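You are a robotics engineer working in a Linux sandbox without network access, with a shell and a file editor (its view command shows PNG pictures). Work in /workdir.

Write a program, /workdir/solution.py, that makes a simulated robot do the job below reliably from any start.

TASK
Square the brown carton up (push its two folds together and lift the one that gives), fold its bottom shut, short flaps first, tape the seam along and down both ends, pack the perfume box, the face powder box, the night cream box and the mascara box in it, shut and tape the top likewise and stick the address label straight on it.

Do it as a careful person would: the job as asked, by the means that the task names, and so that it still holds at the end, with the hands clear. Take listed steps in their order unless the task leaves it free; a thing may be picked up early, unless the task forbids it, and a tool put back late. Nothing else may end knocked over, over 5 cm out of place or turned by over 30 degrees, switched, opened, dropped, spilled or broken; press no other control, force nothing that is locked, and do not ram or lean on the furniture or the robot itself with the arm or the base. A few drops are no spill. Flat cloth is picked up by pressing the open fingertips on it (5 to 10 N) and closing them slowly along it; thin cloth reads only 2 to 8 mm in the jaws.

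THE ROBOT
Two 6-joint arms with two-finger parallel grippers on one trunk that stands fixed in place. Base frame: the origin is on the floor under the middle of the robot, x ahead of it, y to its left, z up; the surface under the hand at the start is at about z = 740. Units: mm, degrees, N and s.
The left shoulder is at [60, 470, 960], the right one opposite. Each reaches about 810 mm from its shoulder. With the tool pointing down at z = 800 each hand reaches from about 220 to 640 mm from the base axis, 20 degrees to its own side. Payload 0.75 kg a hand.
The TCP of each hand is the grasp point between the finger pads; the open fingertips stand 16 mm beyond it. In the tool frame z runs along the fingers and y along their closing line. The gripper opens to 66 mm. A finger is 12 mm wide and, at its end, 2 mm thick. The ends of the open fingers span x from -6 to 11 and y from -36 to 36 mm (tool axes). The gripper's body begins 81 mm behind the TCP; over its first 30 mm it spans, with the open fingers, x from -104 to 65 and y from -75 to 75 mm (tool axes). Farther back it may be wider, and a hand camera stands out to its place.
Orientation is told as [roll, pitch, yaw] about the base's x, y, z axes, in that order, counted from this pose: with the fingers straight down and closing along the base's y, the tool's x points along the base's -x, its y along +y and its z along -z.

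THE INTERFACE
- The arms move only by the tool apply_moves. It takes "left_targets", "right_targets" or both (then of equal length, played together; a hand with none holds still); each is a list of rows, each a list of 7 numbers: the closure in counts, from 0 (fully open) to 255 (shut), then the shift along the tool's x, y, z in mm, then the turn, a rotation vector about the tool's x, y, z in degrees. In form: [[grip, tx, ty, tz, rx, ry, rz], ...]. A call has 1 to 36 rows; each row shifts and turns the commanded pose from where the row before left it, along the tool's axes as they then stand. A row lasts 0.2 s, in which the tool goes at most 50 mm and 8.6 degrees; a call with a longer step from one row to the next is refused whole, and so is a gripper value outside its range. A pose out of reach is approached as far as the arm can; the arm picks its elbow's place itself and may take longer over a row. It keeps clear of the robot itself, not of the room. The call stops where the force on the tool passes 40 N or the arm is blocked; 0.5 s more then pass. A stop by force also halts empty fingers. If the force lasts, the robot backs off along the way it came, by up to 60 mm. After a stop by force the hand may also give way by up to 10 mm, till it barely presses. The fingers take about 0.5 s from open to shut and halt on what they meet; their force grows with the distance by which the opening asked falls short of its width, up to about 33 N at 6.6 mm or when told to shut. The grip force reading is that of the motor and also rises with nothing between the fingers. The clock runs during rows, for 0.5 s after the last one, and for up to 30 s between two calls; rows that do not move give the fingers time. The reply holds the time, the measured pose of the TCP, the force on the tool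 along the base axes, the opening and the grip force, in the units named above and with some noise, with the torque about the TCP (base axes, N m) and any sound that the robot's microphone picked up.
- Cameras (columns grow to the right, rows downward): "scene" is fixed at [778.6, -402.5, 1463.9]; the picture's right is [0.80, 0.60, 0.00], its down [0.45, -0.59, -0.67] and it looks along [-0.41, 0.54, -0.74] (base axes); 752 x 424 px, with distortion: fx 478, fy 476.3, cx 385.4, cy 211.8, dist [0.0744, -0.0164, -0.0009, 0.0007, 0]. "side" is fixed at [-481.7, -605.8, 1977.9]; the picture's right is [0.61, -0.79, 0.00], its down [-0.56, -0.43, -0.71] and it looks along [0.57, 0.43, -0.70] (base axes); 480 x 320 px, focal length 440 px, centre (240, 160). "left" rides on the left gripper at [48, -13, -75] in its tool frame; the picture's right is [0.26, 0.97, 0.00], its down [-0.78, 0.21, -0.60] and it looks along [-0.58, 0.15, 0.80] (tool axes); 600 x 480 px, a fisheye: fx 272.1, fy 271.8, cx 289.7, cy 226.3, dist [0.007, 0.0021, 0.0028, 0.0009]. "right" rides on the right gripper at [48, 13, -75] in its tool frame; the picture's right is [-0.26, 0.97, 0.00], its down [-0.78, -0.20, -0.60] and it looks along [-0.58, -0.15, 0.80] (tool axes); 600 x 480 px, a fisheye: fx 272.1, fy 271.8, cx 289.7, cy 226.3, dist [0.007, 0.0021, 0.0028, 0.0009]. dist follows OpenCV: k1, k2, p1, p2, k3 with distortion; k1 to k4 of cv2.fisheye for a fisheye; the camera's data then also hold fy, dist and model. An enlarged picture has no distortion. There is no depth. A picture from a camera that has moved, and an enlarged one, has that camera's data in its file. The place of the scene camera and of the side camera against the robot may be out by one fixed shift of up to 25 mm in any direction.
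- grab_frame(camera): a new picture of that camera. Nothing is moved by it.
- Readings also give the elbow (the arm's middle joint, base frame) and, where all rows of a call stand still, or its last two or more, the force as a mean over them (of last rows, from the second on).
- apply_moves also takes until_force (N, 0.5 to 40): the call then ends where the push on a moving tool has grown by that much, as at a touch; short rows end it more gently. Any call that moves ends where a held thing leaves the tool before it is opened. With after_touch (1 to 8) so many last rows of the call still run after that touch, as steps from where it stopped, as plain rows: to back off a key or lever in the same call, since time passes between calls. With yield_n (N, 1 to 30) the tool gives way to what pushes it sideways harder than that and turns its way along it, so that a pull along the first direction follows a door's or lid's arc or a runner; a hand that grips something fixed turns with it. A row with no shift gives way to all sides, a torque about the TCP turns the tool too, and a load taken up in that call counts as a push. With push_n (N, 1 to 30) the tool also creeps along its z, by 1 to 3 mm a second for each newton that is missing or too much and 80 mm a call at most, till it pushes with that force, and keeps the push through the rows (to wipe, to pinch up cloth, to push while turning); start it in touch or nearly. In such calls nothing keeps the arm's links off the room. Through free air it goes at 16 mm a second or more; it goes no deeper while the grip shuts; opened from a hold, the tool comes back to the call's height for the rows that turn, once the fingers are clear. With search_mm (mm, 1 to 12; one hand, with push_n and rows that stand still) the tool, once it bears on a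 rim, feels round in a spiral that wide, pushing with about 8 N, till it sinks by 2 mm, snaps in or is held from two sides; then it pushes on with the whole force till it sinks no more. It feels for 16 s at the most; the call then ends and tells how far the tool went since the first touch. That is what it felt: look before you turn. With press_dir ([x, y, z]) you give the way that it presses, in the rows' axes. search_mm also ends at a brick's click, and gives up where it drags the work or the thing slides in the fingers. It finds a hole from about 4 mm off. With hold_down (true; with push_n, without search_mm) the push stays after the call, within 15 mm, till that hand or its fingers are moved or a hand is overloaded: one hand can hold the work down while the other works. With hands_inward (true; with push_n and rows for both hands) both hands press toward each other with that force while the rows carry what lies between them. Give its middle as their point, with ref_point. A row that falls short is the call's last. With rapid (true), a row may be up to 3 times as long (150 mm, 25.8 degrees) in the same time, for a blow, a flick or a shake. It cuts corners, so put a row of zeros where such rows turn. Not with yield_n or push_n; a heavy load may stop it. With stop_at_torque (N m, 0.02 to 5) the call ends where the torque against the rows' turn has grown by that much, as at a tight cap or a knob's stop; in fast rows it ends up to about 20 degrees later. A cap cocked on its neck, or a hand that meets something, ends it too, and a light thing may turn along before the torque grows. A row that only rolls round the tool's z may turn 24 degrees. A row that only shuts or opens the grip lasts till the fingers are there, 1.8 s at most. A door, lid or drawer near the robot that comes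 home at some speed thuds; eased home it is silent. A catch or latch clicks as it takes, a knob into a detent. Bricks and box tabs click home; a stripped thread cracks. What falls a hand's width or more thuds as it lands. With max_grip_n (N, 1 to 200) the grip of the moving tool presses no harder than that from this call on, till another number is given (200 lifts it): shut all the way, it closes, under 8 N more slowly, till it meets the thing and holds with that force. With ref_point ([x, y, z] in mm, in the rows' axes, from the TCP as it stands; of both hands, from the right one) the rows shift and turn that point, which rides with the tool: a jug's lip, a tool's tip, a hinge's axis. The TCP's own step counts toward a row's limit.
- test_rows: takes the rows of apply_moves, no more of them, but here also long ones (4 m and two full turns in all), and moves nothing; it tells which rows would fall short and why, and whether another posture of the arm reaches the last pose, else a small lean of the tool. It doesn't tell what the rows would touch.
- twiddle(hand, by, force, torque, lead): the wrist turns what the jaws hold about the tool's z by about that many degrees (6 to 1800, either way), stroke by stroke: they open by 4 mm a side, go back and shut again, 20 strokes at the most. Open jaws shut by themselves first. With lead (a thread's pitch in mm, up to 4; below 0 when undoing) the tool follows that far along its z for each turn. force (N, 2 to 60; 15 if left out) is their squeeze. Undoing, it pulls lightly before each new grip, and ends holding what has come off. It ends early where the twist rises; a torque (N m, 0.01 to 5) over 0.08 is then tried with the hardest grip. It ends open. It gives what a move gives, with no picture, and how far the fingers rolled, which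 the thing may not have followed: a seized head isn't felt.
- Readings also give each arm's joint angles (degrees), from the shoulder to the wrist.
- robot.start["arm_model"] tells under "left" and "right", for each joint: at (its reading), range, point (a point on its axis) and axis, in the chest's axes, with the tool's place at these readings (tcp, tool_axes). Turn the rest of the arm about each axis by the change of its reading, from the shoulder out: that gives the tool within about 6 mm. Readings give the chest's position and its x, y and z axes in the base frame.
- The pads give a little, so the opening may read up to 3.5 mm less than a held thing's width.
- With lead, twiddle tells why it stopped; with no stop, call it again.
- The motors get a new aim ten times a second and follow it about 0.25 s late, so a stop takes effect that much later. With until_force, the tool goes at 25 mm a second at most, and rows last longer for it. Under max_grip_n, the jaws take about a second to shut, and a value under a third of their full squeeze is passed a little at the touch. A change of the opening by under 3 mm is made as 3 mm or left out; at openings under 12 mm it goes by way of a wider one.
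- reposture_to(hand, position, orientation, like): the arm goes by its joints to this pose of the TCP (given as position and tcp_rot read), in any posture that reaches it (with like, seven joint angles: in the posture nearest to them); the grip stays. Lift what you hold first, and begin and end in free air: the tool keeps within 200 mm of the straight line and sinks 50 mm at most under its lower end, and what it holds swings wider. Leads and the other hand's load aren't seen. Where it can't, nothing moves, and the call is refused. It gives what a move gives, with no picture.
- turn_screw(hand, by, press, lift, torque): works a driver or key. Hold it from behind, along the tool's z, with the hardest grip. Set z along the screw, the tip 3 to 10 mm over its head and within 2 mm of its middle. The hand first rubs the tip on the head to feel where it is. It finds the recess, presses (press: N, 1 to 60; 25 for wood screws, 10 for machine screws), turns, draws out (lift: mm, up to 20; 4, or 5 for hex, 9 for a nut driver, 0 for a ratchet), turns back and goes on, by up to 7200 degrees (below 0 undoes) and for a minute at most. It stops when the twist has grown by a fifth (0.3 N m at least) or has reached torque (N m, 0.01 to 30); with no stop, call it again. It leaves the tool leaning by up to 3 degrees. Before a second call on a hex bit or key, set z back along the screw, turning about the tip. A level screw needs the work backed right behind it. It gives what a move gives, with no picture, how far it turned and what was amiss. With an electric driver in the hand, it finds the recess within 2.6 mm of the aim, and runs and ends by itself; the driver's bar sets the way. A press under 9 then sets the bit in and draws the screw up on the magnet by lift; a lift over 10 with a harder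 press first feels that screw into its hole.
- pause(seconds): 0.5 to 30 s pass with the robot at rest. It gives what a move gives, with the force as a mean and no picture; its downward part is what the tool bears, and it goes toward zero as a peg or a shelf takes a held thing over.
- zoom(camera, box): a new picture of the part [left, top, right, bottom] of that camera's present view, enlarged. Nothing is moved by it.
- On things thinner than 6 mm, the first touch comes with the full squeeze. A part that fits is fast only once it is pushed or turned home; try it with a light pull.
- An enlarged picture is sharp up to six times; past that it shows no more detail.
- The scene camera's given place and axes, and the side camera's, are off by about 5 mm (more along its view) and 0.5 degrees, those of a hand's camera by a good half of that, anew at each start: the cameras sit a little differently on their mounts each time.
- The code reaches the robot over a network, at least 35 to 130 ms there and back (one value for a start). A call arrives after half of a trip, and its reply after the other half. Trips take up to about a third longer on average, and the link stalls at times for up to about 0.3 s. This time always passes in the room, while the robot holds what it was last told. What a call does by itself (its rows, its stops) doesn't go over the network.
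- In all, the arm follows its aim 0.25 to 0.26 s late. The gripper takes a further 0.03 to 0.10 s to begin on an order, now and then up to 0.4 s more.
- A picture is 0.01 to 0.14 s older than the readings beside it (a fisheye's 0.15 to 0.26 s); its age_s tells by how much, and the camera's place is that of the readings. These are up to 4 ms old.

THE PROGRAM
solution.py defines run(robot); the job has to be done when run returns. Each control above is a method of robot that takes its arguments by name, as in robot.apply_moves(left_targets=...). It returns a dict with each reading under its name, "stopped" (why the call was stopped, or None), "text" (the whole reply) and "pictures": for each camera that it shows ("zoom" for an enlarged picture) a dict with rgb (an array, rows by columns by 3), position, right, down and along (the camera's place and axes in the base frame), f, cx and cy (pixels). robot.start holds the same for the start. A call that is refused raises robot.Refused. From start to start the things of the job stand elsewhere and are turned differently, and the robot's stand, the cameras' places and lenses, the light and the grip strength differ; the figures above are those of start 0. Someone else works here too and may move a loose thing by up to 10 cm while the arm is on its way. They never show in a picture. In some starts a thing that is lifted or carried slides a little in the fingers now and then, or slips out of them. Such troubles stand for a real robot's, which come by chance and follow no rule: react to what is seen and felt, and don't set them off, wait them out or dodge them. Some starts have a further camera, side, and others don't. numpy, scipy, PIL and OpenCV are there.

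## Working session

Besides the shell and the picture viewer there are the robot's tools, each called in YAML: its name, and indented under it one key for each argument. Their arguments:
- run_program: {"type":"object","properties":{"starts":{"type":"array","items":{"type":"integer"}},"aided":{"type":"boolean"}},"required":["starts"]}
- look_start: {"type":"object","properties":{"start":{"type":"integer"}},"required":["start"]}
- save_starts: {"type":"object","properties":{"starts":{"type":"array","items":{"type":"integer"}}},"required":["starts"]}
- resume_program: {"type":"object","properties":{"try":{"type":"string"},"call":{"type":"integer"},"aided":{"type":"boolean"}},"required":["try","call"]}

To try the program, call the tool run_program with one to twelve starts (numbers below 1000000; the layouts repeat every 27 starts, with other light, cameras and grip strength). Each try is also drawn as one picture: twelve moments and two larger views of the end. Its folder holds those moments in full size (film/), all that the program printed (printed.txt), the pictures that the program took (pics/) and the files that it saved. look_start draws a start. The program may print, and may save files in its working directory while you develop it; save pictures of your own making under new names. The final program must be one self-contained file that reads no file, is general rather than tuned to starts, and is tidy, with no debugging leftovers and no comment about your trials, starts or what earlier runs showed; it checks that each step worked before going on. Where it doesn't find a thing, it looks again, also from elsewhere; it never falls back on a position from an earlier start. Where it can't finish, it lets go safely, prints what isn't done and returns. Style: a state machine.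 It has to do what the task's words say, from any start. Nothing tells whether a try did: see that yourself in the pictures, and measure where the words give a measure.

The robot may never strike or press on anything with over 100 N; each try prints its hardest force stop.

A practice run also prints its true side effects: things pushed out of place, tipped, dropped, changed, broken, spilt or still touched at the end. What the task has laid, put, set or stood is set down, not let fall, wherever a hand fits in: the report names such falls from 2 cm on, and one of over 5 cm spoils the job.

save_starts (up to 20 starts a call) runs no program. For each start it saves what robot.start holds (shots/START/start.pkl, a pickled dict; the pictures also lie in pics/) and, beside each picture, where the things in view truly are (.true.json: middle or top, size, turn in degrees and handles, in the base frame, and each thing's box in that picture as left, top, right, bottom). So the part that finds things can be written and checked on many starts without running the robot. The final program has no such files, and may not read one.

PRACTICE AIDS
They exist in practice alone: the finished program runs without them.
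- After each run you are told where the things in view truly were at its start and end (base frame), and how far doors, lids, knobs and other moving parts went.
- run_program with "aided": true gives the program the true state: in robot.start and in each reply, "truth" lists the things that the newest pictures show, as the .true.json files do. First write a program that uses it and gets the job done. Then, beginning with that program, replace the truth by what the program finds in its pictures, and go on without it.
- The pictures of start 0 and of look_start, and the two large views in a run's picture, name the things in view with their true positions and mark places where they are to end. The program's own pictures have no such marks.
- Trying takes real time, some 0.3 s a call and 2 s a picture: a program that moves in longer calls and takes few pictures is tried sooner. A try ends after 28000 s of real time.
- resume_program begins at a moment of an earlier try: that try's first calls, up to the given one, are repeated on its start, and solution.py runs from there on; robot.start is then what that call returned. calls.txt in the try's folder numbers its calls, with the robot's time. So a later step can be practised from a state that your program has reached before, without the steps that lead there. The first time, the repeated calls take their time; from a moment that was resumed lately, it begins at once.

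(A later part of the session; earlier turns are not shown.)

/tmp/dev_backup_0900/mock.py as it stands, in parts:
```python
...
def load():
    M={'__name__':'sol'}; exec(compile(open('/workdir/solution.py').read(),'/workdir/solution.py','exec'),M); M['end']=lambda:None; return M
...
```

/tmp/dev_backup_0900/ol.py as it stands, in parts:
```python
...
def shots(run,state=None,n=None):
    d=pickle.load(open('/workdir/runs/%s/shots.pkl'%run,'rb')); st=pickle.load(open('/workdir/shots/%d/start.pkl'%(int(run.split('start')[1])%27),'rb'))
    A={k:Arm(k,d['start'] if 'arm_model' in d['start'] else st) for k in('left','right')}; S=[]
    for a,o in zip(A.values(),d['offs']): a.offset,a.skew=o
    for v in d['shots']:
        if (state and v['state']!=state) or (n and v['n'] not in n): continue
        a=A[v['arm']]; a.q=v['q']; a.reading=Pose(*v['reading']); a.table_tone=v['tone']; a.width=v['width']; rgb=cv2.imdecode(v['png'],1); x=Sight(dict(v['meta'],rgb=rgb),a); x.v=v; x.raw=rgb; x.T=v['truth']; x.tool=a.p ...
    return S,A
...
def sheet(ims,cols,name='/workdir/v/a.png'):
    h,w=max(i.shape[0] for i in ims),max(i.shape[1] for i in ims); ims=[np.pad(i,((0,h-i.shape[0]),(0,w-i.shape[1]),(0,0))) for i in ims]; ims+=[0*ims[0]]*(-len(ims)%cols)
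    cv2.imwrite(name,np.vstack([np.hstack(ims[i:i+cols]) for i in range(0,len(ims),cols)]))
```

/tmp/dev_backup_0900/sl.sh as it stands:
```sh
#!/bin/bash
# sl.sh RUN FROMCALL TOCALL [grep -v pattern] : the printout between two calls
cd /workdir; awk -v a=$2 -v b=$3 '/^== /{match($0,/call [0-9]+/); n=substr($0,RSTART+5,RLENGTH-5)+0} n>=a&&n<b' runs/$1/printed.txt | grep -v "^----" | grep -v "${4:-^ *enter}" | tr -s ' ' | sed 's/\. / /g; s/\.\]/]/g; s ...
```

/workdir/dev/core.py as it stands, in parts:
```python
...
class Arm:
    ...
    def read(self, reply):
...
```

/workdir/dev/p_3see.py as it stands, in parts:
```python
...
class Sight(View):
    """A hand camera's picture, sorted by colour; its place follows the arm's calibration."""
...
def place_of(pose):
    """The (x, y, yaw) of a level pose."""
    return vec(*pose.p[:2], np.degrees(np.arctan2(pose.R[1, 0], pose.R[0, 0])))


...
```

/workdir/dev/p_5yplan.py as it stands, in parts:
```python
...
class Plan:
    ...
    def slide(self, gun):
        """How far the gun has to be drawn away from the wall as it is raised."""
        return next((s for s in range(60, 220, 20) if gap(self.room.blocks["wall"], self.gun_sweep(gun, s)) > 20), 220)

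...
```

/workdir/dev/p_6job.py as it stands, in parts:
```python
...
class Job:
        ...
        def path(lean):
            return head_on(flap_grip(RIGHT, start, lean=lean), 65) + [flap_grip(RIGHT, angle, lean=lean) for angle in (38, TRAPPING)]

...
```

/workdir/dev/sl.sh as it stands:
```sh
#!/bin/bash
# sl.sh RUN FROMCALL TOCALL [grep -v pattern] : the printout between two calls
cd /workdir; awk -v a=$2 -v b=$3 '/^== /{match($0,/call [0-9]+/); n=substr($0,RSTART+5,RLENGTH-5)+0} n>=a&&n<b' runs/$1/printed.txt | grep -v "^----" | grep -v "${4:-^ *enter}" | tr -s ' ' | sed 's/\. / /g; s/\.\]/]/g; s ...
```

```bash
cd /workdir; for r in 118_start27 118_start31 118_start39 118_start59 118_start79 118_start56; do echo $r; awk '/^== /{s=$2} /^   carton \[/{gsub(/[\[\]]/," "); if (s!="drag" && s!="stand_up" && s!="check_tape") printf "%s:%d,%d,%.1f(%d) ", substr(s,1,9),$2,$3,$4,$5}' runs/$r/printed.txt; echo; done; W=150 dev/sl.sh 118_start39 300 432 | grep " R "
```

```text
118_start27
crease_fl:397,105,24.6(83) fold_shor:397,103,27.5(84) hold_shor:385,101,27.2(87) shut_lid:385,94,26.2(89) 
118_start31
crease_fl:382,102,23.1(83) fold_shor:374,106,27.7(82) hold_shor:372,109,27.7(87) shut_lid:374,103,26.2(89) tip_over:374,104,25.5(88) set_uprig:401,120,11.8(90) pack:380,104,24.2(90) crease_fl:380,104,24.1(90) fold_shor:378,107,24.4(90) hold_shor:378,107,24.1(90) shut_lid:379,104,23.7(90) 
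118_start39
crease_fl:395,105,26.3(84) fold_shor:392,108,30.5(82) hold_shor:383,106,30.9(86) shut_lid:387,102,29.5(89) 
118_start59
crease_fl:388,133,27.6(84) fold_shor:380,136,31.6(83) hold_shor:370,134,31.3(87) shut_lid:371,128,30.2(89) 
118_start79
crease_fl:386,104,22.9(84) fold_shor:385,103,27.9(83) hold_shor:382,105,27.4(86) shut_lid:385,100,26.7(88) press_lef:384,99,26.0(89) shut_lid:384,98,27.2(88) 
118_start56
crease_fl:386,123,23.6(84) fold_shor:385,119,27.1(84) hold_shor:373,116,26.7(86) shut_lid:373,113,24.4(89) tip_over:372,112,24.5(89) set_uprig:399,119,11.9(91) pack:390,119,24.7(90) crease_fl:390,119,24.7(90) fold_shor:382,121,24.1(90) hold_shor:382,120,24.0(90) shut_lid:386,114,23.6(90) 
 R short moved [-3 -0 0] [0 0 2] bb=-2 fb=-2 lb=91 lw=87 rb=92 l [3 0 -1] F[1 -0 -1] w65.8 r [1 -0 -0] F[2 0 -0] w0.0
 R R off moved [-10 -1 0] [0 0 2] bb=-2 fb=-1 lb=93 lw=87 rb=93 l [-1 0 -3] F[0 -1 4] w65.2 r [0 -1 -3] F[4 6 -1] w0.0
 R right 65 moved [-1 -1 0] [0 0 -1] bb=60 fb=-1 lb=93 lw=88 rb=94 l [-0 0 -3] F[-0 0 5] w65.5 r [1 -3 2] F[-4 -6 2] w3.2
 6:5.0(2,0) 14:5.4(2,0) 22:5.8(2,0) 30:6.1(1,0) 30:6.3(1,0) R left moved [-1 -1 1] [-1 0 -2] bb=63 fb=31 lb=87 lw=88 rb=89 l [1 4 -4] F[-1 9 2] w0.0 r
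 38:6.5(0,3) 46:6.9(0,3) 55:7.4(-1,3) 63:7.5(-1,3) 71:7.6(-4,2) 80:7.0(-2,2) 80:6.6(-3,2) R left moved [-0 -8 0] [0 0 -2] bb=39 fb=90 lb=90 lw=90 rb=9
 R R out moved [-3 -3 0] [0 0 -2] bb=36 fb=90 lb=90 lw=90 rb=90 l [-0 2 -1] F[-1 1 11] w0.0 r [-0 1 0] F[3 4 -1] w18.6
 R held moved [-3 -2 0] [-0 -0 -2] bb=90 fb=90 lb=90 lw=90 rb=90 l [2 1 -0] F[1 -4 -1] w0.0 r [1 2 3] F[-4 -1 18] w66.1
```

```bash
cd /workdir; cat dev/offjob.py | head -40; cat dev/ol.py | head -40
```

```text
"""offline job from a recorded survey: job=offjob('073_start6')"""
exec(open('/workdir/dev/ol.py').read())
def offjob(run):
    S,A=shots(run,'survey')
    class RB: start=pickle.load(open('/workdir/shots/%d/start.pkl'%(int(run.split('start')[1])%27),'rb'))
    j=Job(RB)
    for a in j.rig.arms: a.offset,a.skew=A[a.name].offset,A[a.name].skew; a.q_goal=PARK.copy()
    for s in S: s.place()
    j.flat=vec(list(map(float,[l for l in open('/workdir/runs/%s/printed.txt'%run) if l.startswith('flat')][0].split('[')[1].split(']')[0].split())))
    j.sights=S; j.room.blocks.update(things=None,poster=None); j.find_things(); return j
def topview(j,extra=()):
    P=level((150,-500),(650,1250),2.,TABLE+10); im=np.full(P.shape[:2]+(3,),200,np.uint8); im[P[...,0]<j.plan.edge]=120
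    for n,b in j.room.blocks.items():
        if n!='table': im[(b.distance(P.reshape(-1,3))<0).reshape(P.shape[:2])]={'carton':(90,150,200),'gun':(0,0,200),'feeder':(40,40,40),'clutter':(0,120,0)}.get(n,(200,0,200))
    px=lambda p:tuple(np.int32((vec(p[:2])-(150,-500))/2)[::-1].tolist())
    for b in j.plan.busy:
        if b[2]-b[3]<TABLE+45: cv2.circle(im,px(b),0,(255,0,0),-1)
    for x,(a,b) in [(j.plan.station,(100,70)),(j.plan.square,(116,170))]+list(extra): cv2.polylines(im,[np.int32([px(lying(x)@(u*a,v*b,0)) for u,v in((1,1),(1,-1),(-1,-1),(-1,1))])],True,(0,255,255),1)
    return im[::-1,::-1].copy()
"""offline: exec this, then S,A=shots('073_start12')"""
import pickle,sys,glob,time,json
exec(open('/workdir/dev/core.py').read())
for f in sorted(glob.glob('/workdir/dev/p_*.py')): exec(open(f).read())
np.set_printoptions(precision=1,suppress=True,linewidth=200)
def shots(run,state=None,n=None):
    d=pickle.load(open('/workdir/runs/%s/shots.pkl'%run,'rb')); st=pickle.load(open('/workdir/shots/%d/start.pkl'%(int(run.split('start')[1])%27),'rb'))
    A={k:Arm(k,d['start'] if 'arm_model' in d['start'] else st) for k in('left','right')}; S=[]
    for a,o in zip(A.values(),d['offs']): a.offset,a.skew=o
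    for v in d['shots']:
        if (state and v['state']!=state) or (n and v['n'] not in n): continue
        a=A[v['arm']]; a.q=v['q']; a.reading=Pose(*v['reading']); a.table_tone=v['tone']; a.width=v['width']; rgb=cv2.imdecode(v['png'],1); x=Sight(dict(v['meta'],rgb=rgb),a); x.v=v; x.raw=rgb; x.T=v['truth']; x.tool=a.pose; S.append(x)
    return S,A
def alltruth(S):
    T={}
    for s in S: T.update(s.T)
    return T
def overlay(s,blocks,m=None,k=1.5):
    im=cv2.resize(s.raw[...,::-1],None,fx=k,fy=k,interpolation=cv2.INTER_CUBIC); a,b,t,_=s.rim(blocks,3); c=corners(blocks)
    for p in s.project(c[a]+t*(c[b]-c[a])): cv2.circle(im,tuple(np.int32((p+.5)*k-.5)),1,(255,255,0),-1)
    if m is not None:
        for p in m.pixels: cv2.circle(im,tuple(np.int32((p+.5)*k-.5)),1,(0,255,0),-1)
    cv2.putText(im,str(s.v['n']),(3,14),0,.5,(0,255,255),1)
    return im
def ortho(v,F,u0,u1,v0,v1,S=3,step=20):
    u,w=np.meshgrid(np.arange(u0*S,u1*S)/S,np.arange(v1*S,v0*S,-1)/S)
    im=v.pick(v.raw,v.project(F@np.stack([u,w,0*u],-1)))[...,::-1].copy()
    for a in range(u0,u1,step): cv2.line(im,((a-u0)*S,0),((a-u0)*S,9999),(255,255,0),1); cv2.putText(im,str(a),((a-u0)*S,14),0,.35,(255,255,255))
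    for a in range(v0,v1,step): cv2.line(im,(0,(v1-a)*S),(9999,(v1-a)*S),(255,255,0),1); cv2.putText(im,str(a),(4,(v1-a)*S),0,.35,(255,255,255))
    return im
def sheet(ims,cols,name='/workdir/v/a.png'):
    h,w=max(i.shape[0] for i in ims),max(i.shape[1] for i in ims); ims=[np.pad(i,((0,h-i.shape[0]),(0,w-i.shape[1]),(0,0))) for i in ims]; ims+=[0*ims[0]]*(-len(ims)%cols)
    cv2.imwrite(name,np.vstack([np.hstack(ims[i:i+cols]) for i in range(0,len(ims),cols)]))
```

```bash
cd /workdir; cat > dev/snap.py <<'EOF'
"""offline: job=snap('118_start39',447); for n,state in snaps(run)"""
exec(open('/workdir/dev/ol.py').read())
class _D:
    class Refused(Exception): pass
DEV=_D()
Sight.__setstate__=lambda s,v:None
class Loader(pickle.Unpickler):
    def persistent_load(s,k): return globals()[k]
def snaps(run): return [pickle.load(open(f,'rb'))[0:3:2] for f in sorted(glob.glob('/workdir/runs/%s/snap_*.key'%run),key=lambda f:int(f.split('_')[-1][:-4]))]
def snap(run,n): return Loader(open('/workdir/runs/%s/snap_%03d.job'%(run,n),'rb')).load()
EOF
cat > /tmp/a.py <<'EOF'
exec(open('/workdir/dev/snap.py').read())
import os
for r in sorted(glob.glob('/workdir/runs/11[58]_*')):
    r=os.path.basename(r); out=[]
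    for n,s in snaps(r):
        if s=='start_tape':
            j=snap(r,n); out.append('%d: %s sl%d hd%d'%(n,j.slip[[2,4,5]].round(),j.plan.slide(j.gun),place_of(j.gun)[2]))
    if out: print(r,*out,'off',j.left.offset)
EOF
python3 /tmp/a.py
```

```text
115_start27 450: [ 2. -1. -0.] sl140 hd-4 off [-1.5 -0.7  0.5  4.7  1.1 -3.8]
115_start31 466: [ 2. -6. -2.] sl140 hd-5 930: [ 3. -7. -3.] sl120 hd0 off [-0.6 -0.6  0.3  2.5 -0.4 -0.2]
115_start69 479: [ 2. -6. -1.] sl80 hd0 off [-1.3 -0.1 -0.2  3.1  1.3 -0.6]
115_start77 403: [ 7. -7. -1.] sl120 hd6 off [ 0.6  0.2 -0.2 -1.8 -0.2 -2.5]
118_start27 488: [ 1. -0. -0.] sl140 hd-4 off [-1.5 -0.7  0.5  4.7  1.  -3.8]
118_start31 459: [ 2. -0. -1.] sl140 hd-5 1022: [ 3. -8. -2.] sl120 hd-5 off [-0.6 -0.6  0.4  2.5 -0.5 -0.2]
118_start39 447: [ 1. -8. -2.] sl100 hd0 471: [ 3. -7.  2.] sl80 hd1 495: [ 1. -4.  1.] sl80 hd-1 582: [ 1. -5.  1.] sl80 hd0 off [-1.4 -0.1  0.1  2.4  1.  -0.3]
118_start56 499: [-1. -3.  1.] sl100 hd8 1000: [ 2. -6. -0.] sl100 hd13 1067: [ -0. -12.  -1.] sl100 hd8 1135: [ 0. -1.  0.] sl100 hd5 off [ 0.5  0.1 -0.1 -1.1 -2.3  2.7]
118_start57 464: [ 1. -0. -3.] sl120 hd2 952: [ 0. -0. -1.] sl120 hd4 1158: [ 2. -8. -2.] sl100 hd0 1228: [-0. -0. -1.] sl120 hd3 off [-2.1 -0.5  0.3  4.3  0.5  1.5]
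118_start59 479: [ 1. -5. -1.] sl120 hd6 504: [ 1. -4. -1.] sl120 hd3 531: [ 1.  1. -0.] sl120 hd4 558: [ 0.  0. -1.] sl120 hd5 off [ 1.1 -0.2 -0.2 -1.7 -0.2  1.4]
118_start77 403: [ 1. -3. -0.] sl120 hd6 889: [-1. -6.  1.] sl100 hd6 off [ 0.6  0.1 -0.1 -1.8 -0.2 -2.5]
118_start79 503: [ 1. -0.  0.] sl100 hd0 758: [ 1. -5. -1.] sl80 hd-1 846: [ 0. -2. -0.] sl80 hd-1 off [ 0.8  0.  -0.2 -1.1 -1.   2.4]
```

```bash
cd /workdir; W=170 dev/sl.sh 118_start79 643 760 zzzz | cut -c1-170; sed -n '745,759p' runs/118_start79/calls.txt | cut -c1-200; grep -B1 "G (99 62 22" runs/118_start57/printed.txt | cut -c1-100; for r in runs/11[058]_*; do grep -h -A4 "G (95 62 24" $r/printed.txt | grep "G (95\|G (1[12]. 4[24]" | sed 's/G ([^)]*) seen//; s/ F.*slip ([^)]*) [0-9]*//' | tr -s ' ' | paste - - - ; done
```

```text
== put_gun_back (call 643, 1198 s)
 enter left 1 [-13 3 115 82 102 99] [14 23 126 -1 30 12] 15
travel left it found no way there; nothing moved [12.6 11.5 95.5 -28.9 -12.3 -36 ] [13.4 -8.9 122.9 72.6 67.9 67.7]
travel left it found no way there; nothing moved [12.5 11.5 96.1 -28.4 -12.4 -37 ] [-0.9 -2.9 110.3 69.7 84.6 59.6]
travel left it found no way there; nothing moved [12.5 11.5 96.8 -28.5 -11.4 -35.2] [11.2 1.4 107.9 11.5 29.1 30.3]
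put_gun_back: it found no way there; nothing moved
 T [382 100 856] hd 26.8 up -1.00 bb=90 bt=1 bw=91 fb=90 lb=90 lw=89 rb=90 rw=89 snap
== back_off (call 656, 1213 s)
== put_gun_back (call 659, 1217 s)
 enter left 1 [-13 3 115 82 102 99] [14 23 126 -1 30 12] 15
travel left it found no way there; nothing moved [12.5 11.5 97.1 -28.6 -11.4 -35.9] [-2.7 7.4 113.1 81.9 89.7 92.7]
travel left it found no way there; nothing moved [12.4 11.4 97.3 -27.1 -11.9 -37.9] [15.5 -4.2 113.1 21.9 46.3 36 ]
== check_tape (call 679, 1256 s)
 carton [385 99.2 26.1 89.7 88.6 90 88.8 90 ] 0.81 [0.3 0.2 0.2 0.3 1.4 3 1.5 3 ]
 true-seen [-1.9 3 1.8] [-1.5 0.9 0.6] fb=90 lb=90
 tape 14 15 16 16 71 69 69 69 70 70 71 71 73 72 73 82 40 6 0 0
check_tape: the tape does not run all the way
 T [382 101 858] hd 26.6 up -1.00 fb=90 lb=90
== back_off (call 704, 1306 s)
== press_left_flap (call 705, 1307 s)
 carton [384.9 99.2 26 89.8 88.5 90 88.5 90 ] 0.81 [0.3 0.2 0.2 0.3 1.5 3 1.6 3 ]
 true-seen [-1.9 2.9 1.8] [-1.5 0.9 0.6] fb=90 lb=90
 enter left 0 [36 4 111 42 48 -77] [38 13 109 46 42 -82] 159
== shut_lid (call 726, 1344 s)
 enter right 0 [46 38 60 38 48 -56] [51 49 52 37 42 -53] 173
 R held moved [-2 4 0] [-0 -0 1] bb=90 fb=90 lb=90 lw=89 rb=90 l [-2 -0 -3] F[3 -4 -1] w0.0 r [1 -1 3] F[2 1 18] w66.0
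 carton [384.6 98.4 27.2 88.6 90.3 90 90.1 90 ] 0.93 [0.3 0.3 0.3 0.3 3 3 3 3 ]
 true-seen [-1.6 4.2 0.1] [-0.2 -0.2 -0.4] bb=90 bt=0 bw=91 fb=90 lb=90 lt=0 lw=89 rb=90 rw=89
== take_gun (call 744, 1382 s)
 enter left 0 [14 7 120 0 53 13] [-14 3 117 83 102 100] 15
 gun [4 -3.4 -0.6] 0.98
 [752 stop: stopped in row 1 (left hand): the force on the tool passed its limit a]
== start_tape (call 758, 1405 s)
 enter left 0 [61 -8 121 -23 -19 -148] [13 25 92 -75 -54 -92] 59
 route left 517
 G (-116 5 80 4 0) seen (-98 -4 6 83) true (-103 -1 2 82) F 0.4 -0.3 w 18.5 slip (1 9 -22 -2) 91
 G (-116 5 80 7 0) seen (-80 -1 4 85) true (-84 1 0 85) F 0.2 0.2 w 18.4 slip (1 10 -23 -2) 89
 G (-116 5 80 7 0) seen (-78 4 5 85) true (-83 5 1 85) F 0.2 -0.1 w 18.4 slip (1 10 -23 -2) 92
 G (-116 22 80 7 2) seen (-78 -3 25 86) true (-84 -1 20 84) F -0.1 0.8 w 18.4 slip (0 10 -23 -2) 91
 G (-116 39 80 7 3) seen (-79 -1 42 85) true (-83 -1 37 85) F -0.0 1.9 w 18.4 slip (1 10 -23 -2) 91
 G (-116 52 80 2 3) seen (-108 -1 55 81) true (-112 2 51 81) F 0.4 1.9 w 18.4 slip (0 10 -23 -2) 91
 G (-114 70 80 0 3) seen (-116 2 72 80) true (-121 0 68 79) F 0.2 2.2 w 18.4 slip (0 11 -23 -2) 88
 G (-98 68 80 1 1) seen (-92 0 71 81) true (-97 1 67 81) F -0.1 -0.4 w 18.4 slip (0 11 -23 -2) 88
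 G (-94 62 80 2 -4) seen (-81 6 57 83) true (-86 6 53 82) F -0.2 -1.7 w 18.4 slip (0 11 -23 -2) 85
 G (-82 62 80 2 -6) seen (-76 0 54 81) true (-81 1 50 81) F 0.7 -2.5 w 18.4 slip (0 11 -23 -2) 92
start_tape: the tape has not caught
 T [412 117 856] hd 29.3 up -1.00 bb=90 bt=0 bw=91 fb=90 lb=90 lw=89 rb=90 rw=89
 cpu 19
745 1389.0 s apply_moves
746 1390.8 s apply_moves
747 1391.7 s apply_moves
748 1392.7 s apply_moves
749 1395.7 s apply_moves
750 1402.9 s apply_moves
751 1404.0 s pause
752 1404.0 s grab_frame
753 1405.2 s pause
754 1424.7 s apply_moves
755 1427.7 s apply_moves
756 1429.5 s apply_moves
757 1431.1 s apply_moves
758 1432.4 s apply_moves
759 1434.6 s apply_moves
  G (95 62 24 2 -6) seen (112 3 44 28) true (114 4 40 29) F -4.0 -1.1 w 20.1 slip (-2 9 -4 4) 73
  G (99 62 22 2 0) seen (111 -1 61 24) true (114 0 57 25) F -1.5 0.1 w 20.1 slip (-2 8 -4 4) 72
--
  G (95 62 24 2 -6) seen (113 5 48 29) true (108 3 53 26) F -3.5 -2.9 w 20.2 slip (-2 2 -2 1) 85
  G (99 62 22 2 0) seen (111 -2 57 25) true (104 -2 68 21) F -1.3 0.2 w 20.2 slip (-1 -1 -1 -1) 78
--
  G (95 62 24 2 -6) seen (120 7 42 31) true (113 3 43 30) F -5.7 -1.4 w 19.9 slip (-3 2 -1 0) 92
  G (99 62 22 2 0) seen (114 -2 57 26) true (108 -5 60 25) F -2.1 0.5 w 19.9 slip (-2 -1 0 -1) 90
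 (119 5 43 30) true (118 6 42 30)	 (128 0 39 23) true (121 0 50 19)	 (97 6 44 20) true (86 -8 62 13)
 (123 6 36 33) true (117 6 37 32) rip	 (128 0 37 24) true (122 2 43 21)	 (122 9 31 22) true (116 10 36 20) rip
 (87 3 66 15) true (86 4 59 16) rip	 (121 -1 19 19) true (126 5 4 23)	 (115 8 6 22) true (115 10 -2 23) rip, snap, rip
 (102 2 61 25) true (99 -1 60 25) rip	 (126 -1 39 22) true (124 -4 36 23)	 (116 9 35 22) true (117 3 25 25) rip
 (103 2 61 26) true (103 -6 62 25) rip	 (127 0 43 22) true (129 -9 42 21)	 (122 0 38 22) true (124 -8 36 21) rip
 (98 1 59 24) true (104 -5 61 23) rip	 (120 3 37 21) true (125 -4 38 20)	 (119 3 32 21) true (123 -4 33 21) rip
 (119 8 36 30) true (124 8 36 30) rip	 (125 0 34 22) true (129 3 38 20)	 (117 0 32 21) true (122 3 33 20) rip
 (100 0 60 25) true (98 0 60 24) rip	 (122 2 41 21) true (119 1 40 20)	 (119 3 34 23) true (116 4 34 21) rip
 (101 1 59 25) true (95 -1 61 23) rip	 (124 2 40 21) true (119 0 40 20)	 (119 1 32 22) true (115 4 31 21) rip
 (121 5 39 32) true (118 1 40 31)	 (125 -2 43 21) true (125 -6 41 21)	 (115 -1 41 21) true (115 -3 37 21) rip
 (103 1 63 25) true (91 -4 61 24) rip	 (127 1 35 23) true (116 -7 32 23)	 (125 8 25 24) true (114 2 21 24) rip
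 (119 8 38 31) true (123 8 40 29) rip	 (122 0 38 21) true (127 2 40 20)	 (117 4 33 21) true (123 7 35 20) rip
 (115 6 36 31) true (117 9 36 31)	 (123 0 40 21) true (124 4 42 19)	 (123 21 24 25) true (117 8 34 20) rip
 (116 3 51 29) true (110 2 53 26)	 (125 1 42 22) true (118 -2 46 19)	 (121 4 42 22) true (115 3 46 19) rip
 (122 10 33 34) true (123 10 25 37) rip	 (124 -2 41 22) true (120 -2 36 23)	 (112 -3 37 21) true (109 -4 32 23) rip
 (92 1 63 23) true (83 4 60 24) rip	 (119 1 36 22) true (111 3 32 23)	 (116 5 33 21) true (111 9 25 24) rip
 (112 3 44 28) true (114 4 40 29)	 (122 1 36 21) true (120 1 36 21)	 (116 18 27 24) true (113 18 28 23) rip
 (113 5 48 29) true (108 3 53 26)	 (124 -1 39 22) true (117 -2 48 18)	 (105 -3 53 16) true (102 -3 58 14) rip
 (120 7 42 31) true (113 3 43 30)	 (127 -2 40 23) true (119 -5 46 19)	 (111 -3 48 18) true (104 -6 55 15)
 (104 2 61 25) true (100 2 60 25) rip	 (124 -2 41 22) true (120 -3 40 22)	 (118 1 34 22) true (116 2 32 23) rip
 (119 7 46 30) true (114 4 44 30)	 (125 0 43 22) true (121 -4 39 23)	 (119 -2 34 23) true (115 -5 30 24) rip
 (98 4 56 26) true (93 6 60 24) rip	 (119 -2 41 21) true (115 2 48 19)	 (85 -10 53 16) true (81 -6 60 14) rip
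```

```bash
cd /workdir; cat > /tmp/a.py <<'EOF'
exec(open('/workdir/dev/snap.py').read())
S,A=shots('118_start79','take_gun')
for s in S: 
    t=s.T.get('red tape gun'); print(s.v['n'],s.v['width'],t and (t['centre'],t.get('tilt'),t['handles']))
sheet([s.raw[...,::-1] for s in S[:4]],2)
EOF
python3 /tmp/a.py; sed -n '738,748p' runs/118_start79/calls.txt; grep -h "stop:" runs/1[01]*/printed.txt | cut -c1-90 | sed 's/\[[0-9]* //' | sort | uniq -c
```

```text
491 57.8 ([423.0, 410.0, 769.0], 0, [[330.0, 393.0, 769.0]])
502 19.6 ([340.0, 365.0, 1085.0], 90, [[413.0, 364.0, 1145.0]])
747 58.0 ([428.0, 406.0, 769.0], 0, [[335.0, 389.0, 769.0]])
757 19.4 ([343.0, 367.0, 1087.0], 94, [[415.0, 376.0, 1148.0]])
834 58.0 ([430.0, 406.0, 769.0], 0, [[337.0, 390.0, 769.0]])
845 20.2 ([344.0, 362.0, 1085.0], 88, [[418.0, 363.0, 1145.0]])
738 1381.1 s grab_frame
739 1382.2 s pause
740 1384.8 s apply_moves
741 1385.9 s pause
742 1385.9 s grab_frame
743 1387.5 s apply_moves
744 1388.2 s apply_moves
745 1389.0 s apply_moves
746 1390.8 s apply_moves
747 1391.7 s apply_moves
748 1392.7 s apply_moves
      2    stop: stopped in row 1 (left hand): the force on the tool passed its limit a]
      1    stop: stopped in row 12 (left hand): the force on the tool passed its limit ]
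      1    stop: stopped in row 16 (right hand): the force on the tool passed its limit]
      1    stop: stopped in row 17 (right hand): the force on the tool passed its limit]
      1    stop: stopped in row 3 (left hand): the arm was blocked; the commanded pose ]
      2    stop: stopped in row 4 (left hand): the held thing left the tool; the comman]
      1    stop: stopped in row 8 (left hand): the held thing left the tool; the comman]
```

View /workdir/v/a.png

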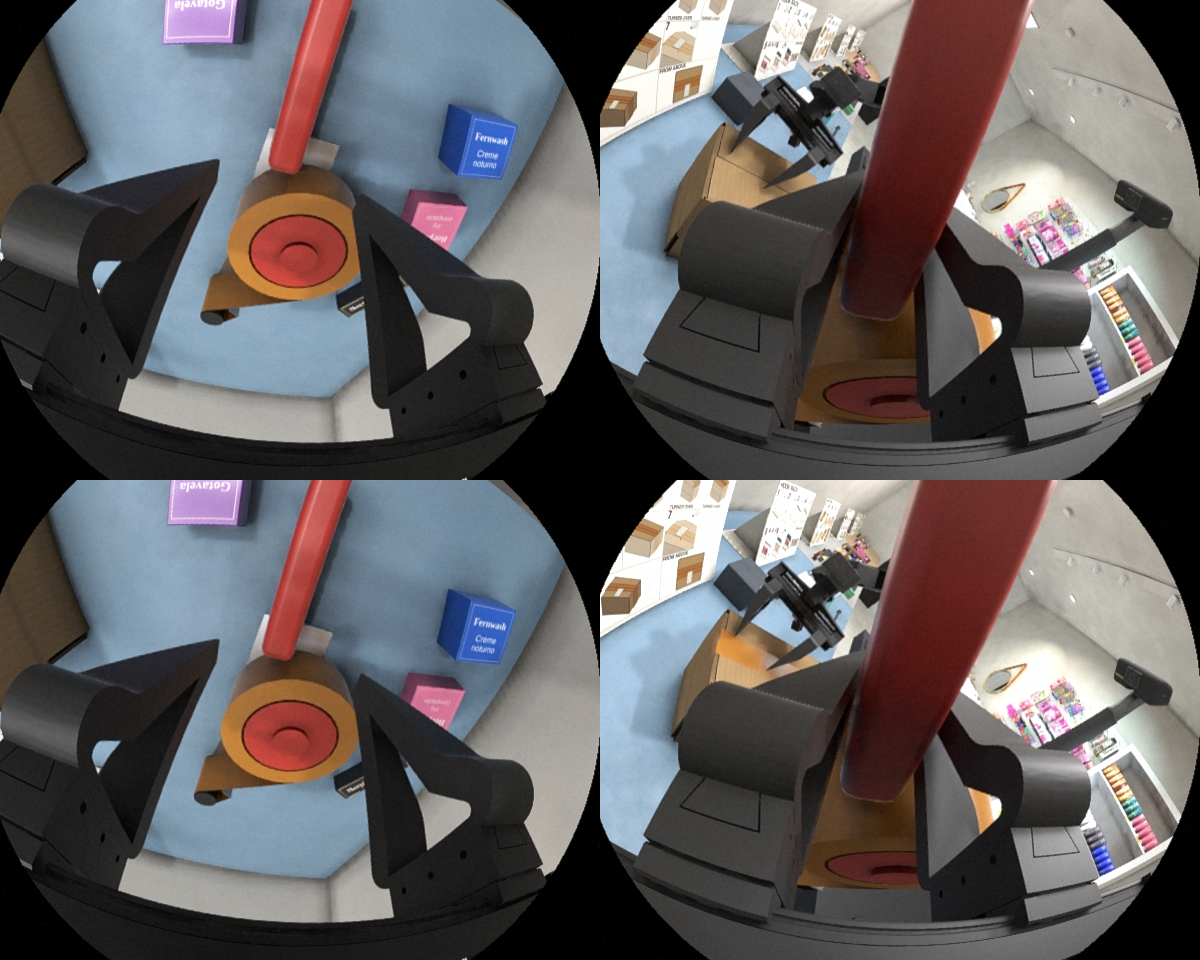

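```bash
cd /workdir; for r in runs/11[58]_*; do grep -h "G (78 62\|G (120 44\|G (15 62\|G (-116 22" $r/printed.txt | grep -B2 -A1 "G (78" | grep -v "^--" | sed 's/G ([^)]*) seen//; s/ F.*slip ([^)]*) [0-9]*//; s/rip,\?//g; s/true//' | tr -s ' ' | paste - - - -; done
```

```text
 (-114 -2 26 80) (-110 1 24 80) 	 (23 2 60 59) (26 1 60 58) 	 (83 0 60 32) (87 2 61 31) 	 (125 0 34 22) (129 3 38 20)
 (-111 1 21 80) (-114 2 20 79) 	 (17 -1 62 58) (15 1 61 57) 	 (82 2 62 32) (80 0 61 32) 	 (122 2 41 21) (119 1 40 20)
 (-111 5 22 80) (-117 6 21 78) 	 (19 -1 61 58) (13 -1 60 56) 	 (84 -2 59 33) (78 -2 60 31) 	 (124 2 40 21) (119 0 40 20)
 (-116 -3 24 80) (-113 0 25 80) 	 (27 -1 63 60) (26 -2 61 60) 	 (88 1 61 34) (85 -3 61 33) 	 (125 -2 43 21) (125 -6 41 21)
 (-113 -4 29 80) (-119 -7 19 80) 	 (20 1 69 58) (12 -3 60 58) 	 (84 4 66 32) (74 -1 61 32) 	 (127 1 35 23) (116 -7 32 23)
 (-112 -1 23 81) (-108 3 23 80) 	 (25 2 59 60) (29 3 61 59) 	 (83 0 58 33) (89 3 60 32) 	 (122 0 38 21) (127 2 40 20)
 (-117 2 29 79) (-113 7 32 79) 	 (25 2 59 60) (25 4 61 59) 	 (82 0 62 32) (85 3 61 32) 	 (123 0 40 21) (124 4 42 19)
 (-113 -2 23 80) (-118 -2 21 78) 	 (25 -4 63 60) (21 -2 59 58) 	 (89 2 60 34) (84 3 59 33) 	 (125 1 42 22) (118 -2 46 19)
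 (-117 0 25 79) (-122 2 24 79) 	 (17 1 67 58) (19 1 61 61) 	 (82 7 62 33) (77 8 61 33) 	 (124 -2 41 22) (120 -2 36 23)
 (-117 -5 24 79) (-122 0 24 79) 	 (14 1 63 58) (6 4 60 58) 	 (75 1 63 31) (67 5 60 32) 	 (119 1 36 22) (111 3 32 23)
 (-111 -3 24 80) (-116 2 26 79) 	 (23 1 58 59) (18 3 61 58) 	 (86 1 60 33) (85 0 61 33) 	 (122 1 36 21) (120 1 36 21)
 (-110 -4 27 81) (-118 0 29 79) 	 (25 0 57 60) (19 2 60 59) 	 (88 1 56 35) (83 0 60 33) 	 (124 -1 39 22) (117 -2 48 18)
 (-112 -3 24 80) (-118 2 26 79) 	 (27 1 60 61) (19 0 60 59) 	 (88 1 59 35) (82 -1 59 33) 	 (127 -2 40 23) (119 -5 46 19)
 (-115 -3 24 79) (-115 -2 25 80) 	 (22 0 62 59) (20 -1 60 59) 	 (83 2 62 33) (80 1 60 33) 	 (124 -2 41 22) (120 -3 40 22)
 (-116 -4 26 79) (-117 -6 27 79) 	 (25 -2 63 60) (22 -2 61 60) 	 (88 1 63 34) (82 -3 61 34) 	 (125 0 43 22) (121 -4 39 23)
 (-115 -3 25 80) (-118 2 24 79) 	 (20 3 60 59) (17 5 61 59) 	 (83 0 56 34) (78 5 60 33) 	 (119 -2 41 21) (115 2 48 19)
```

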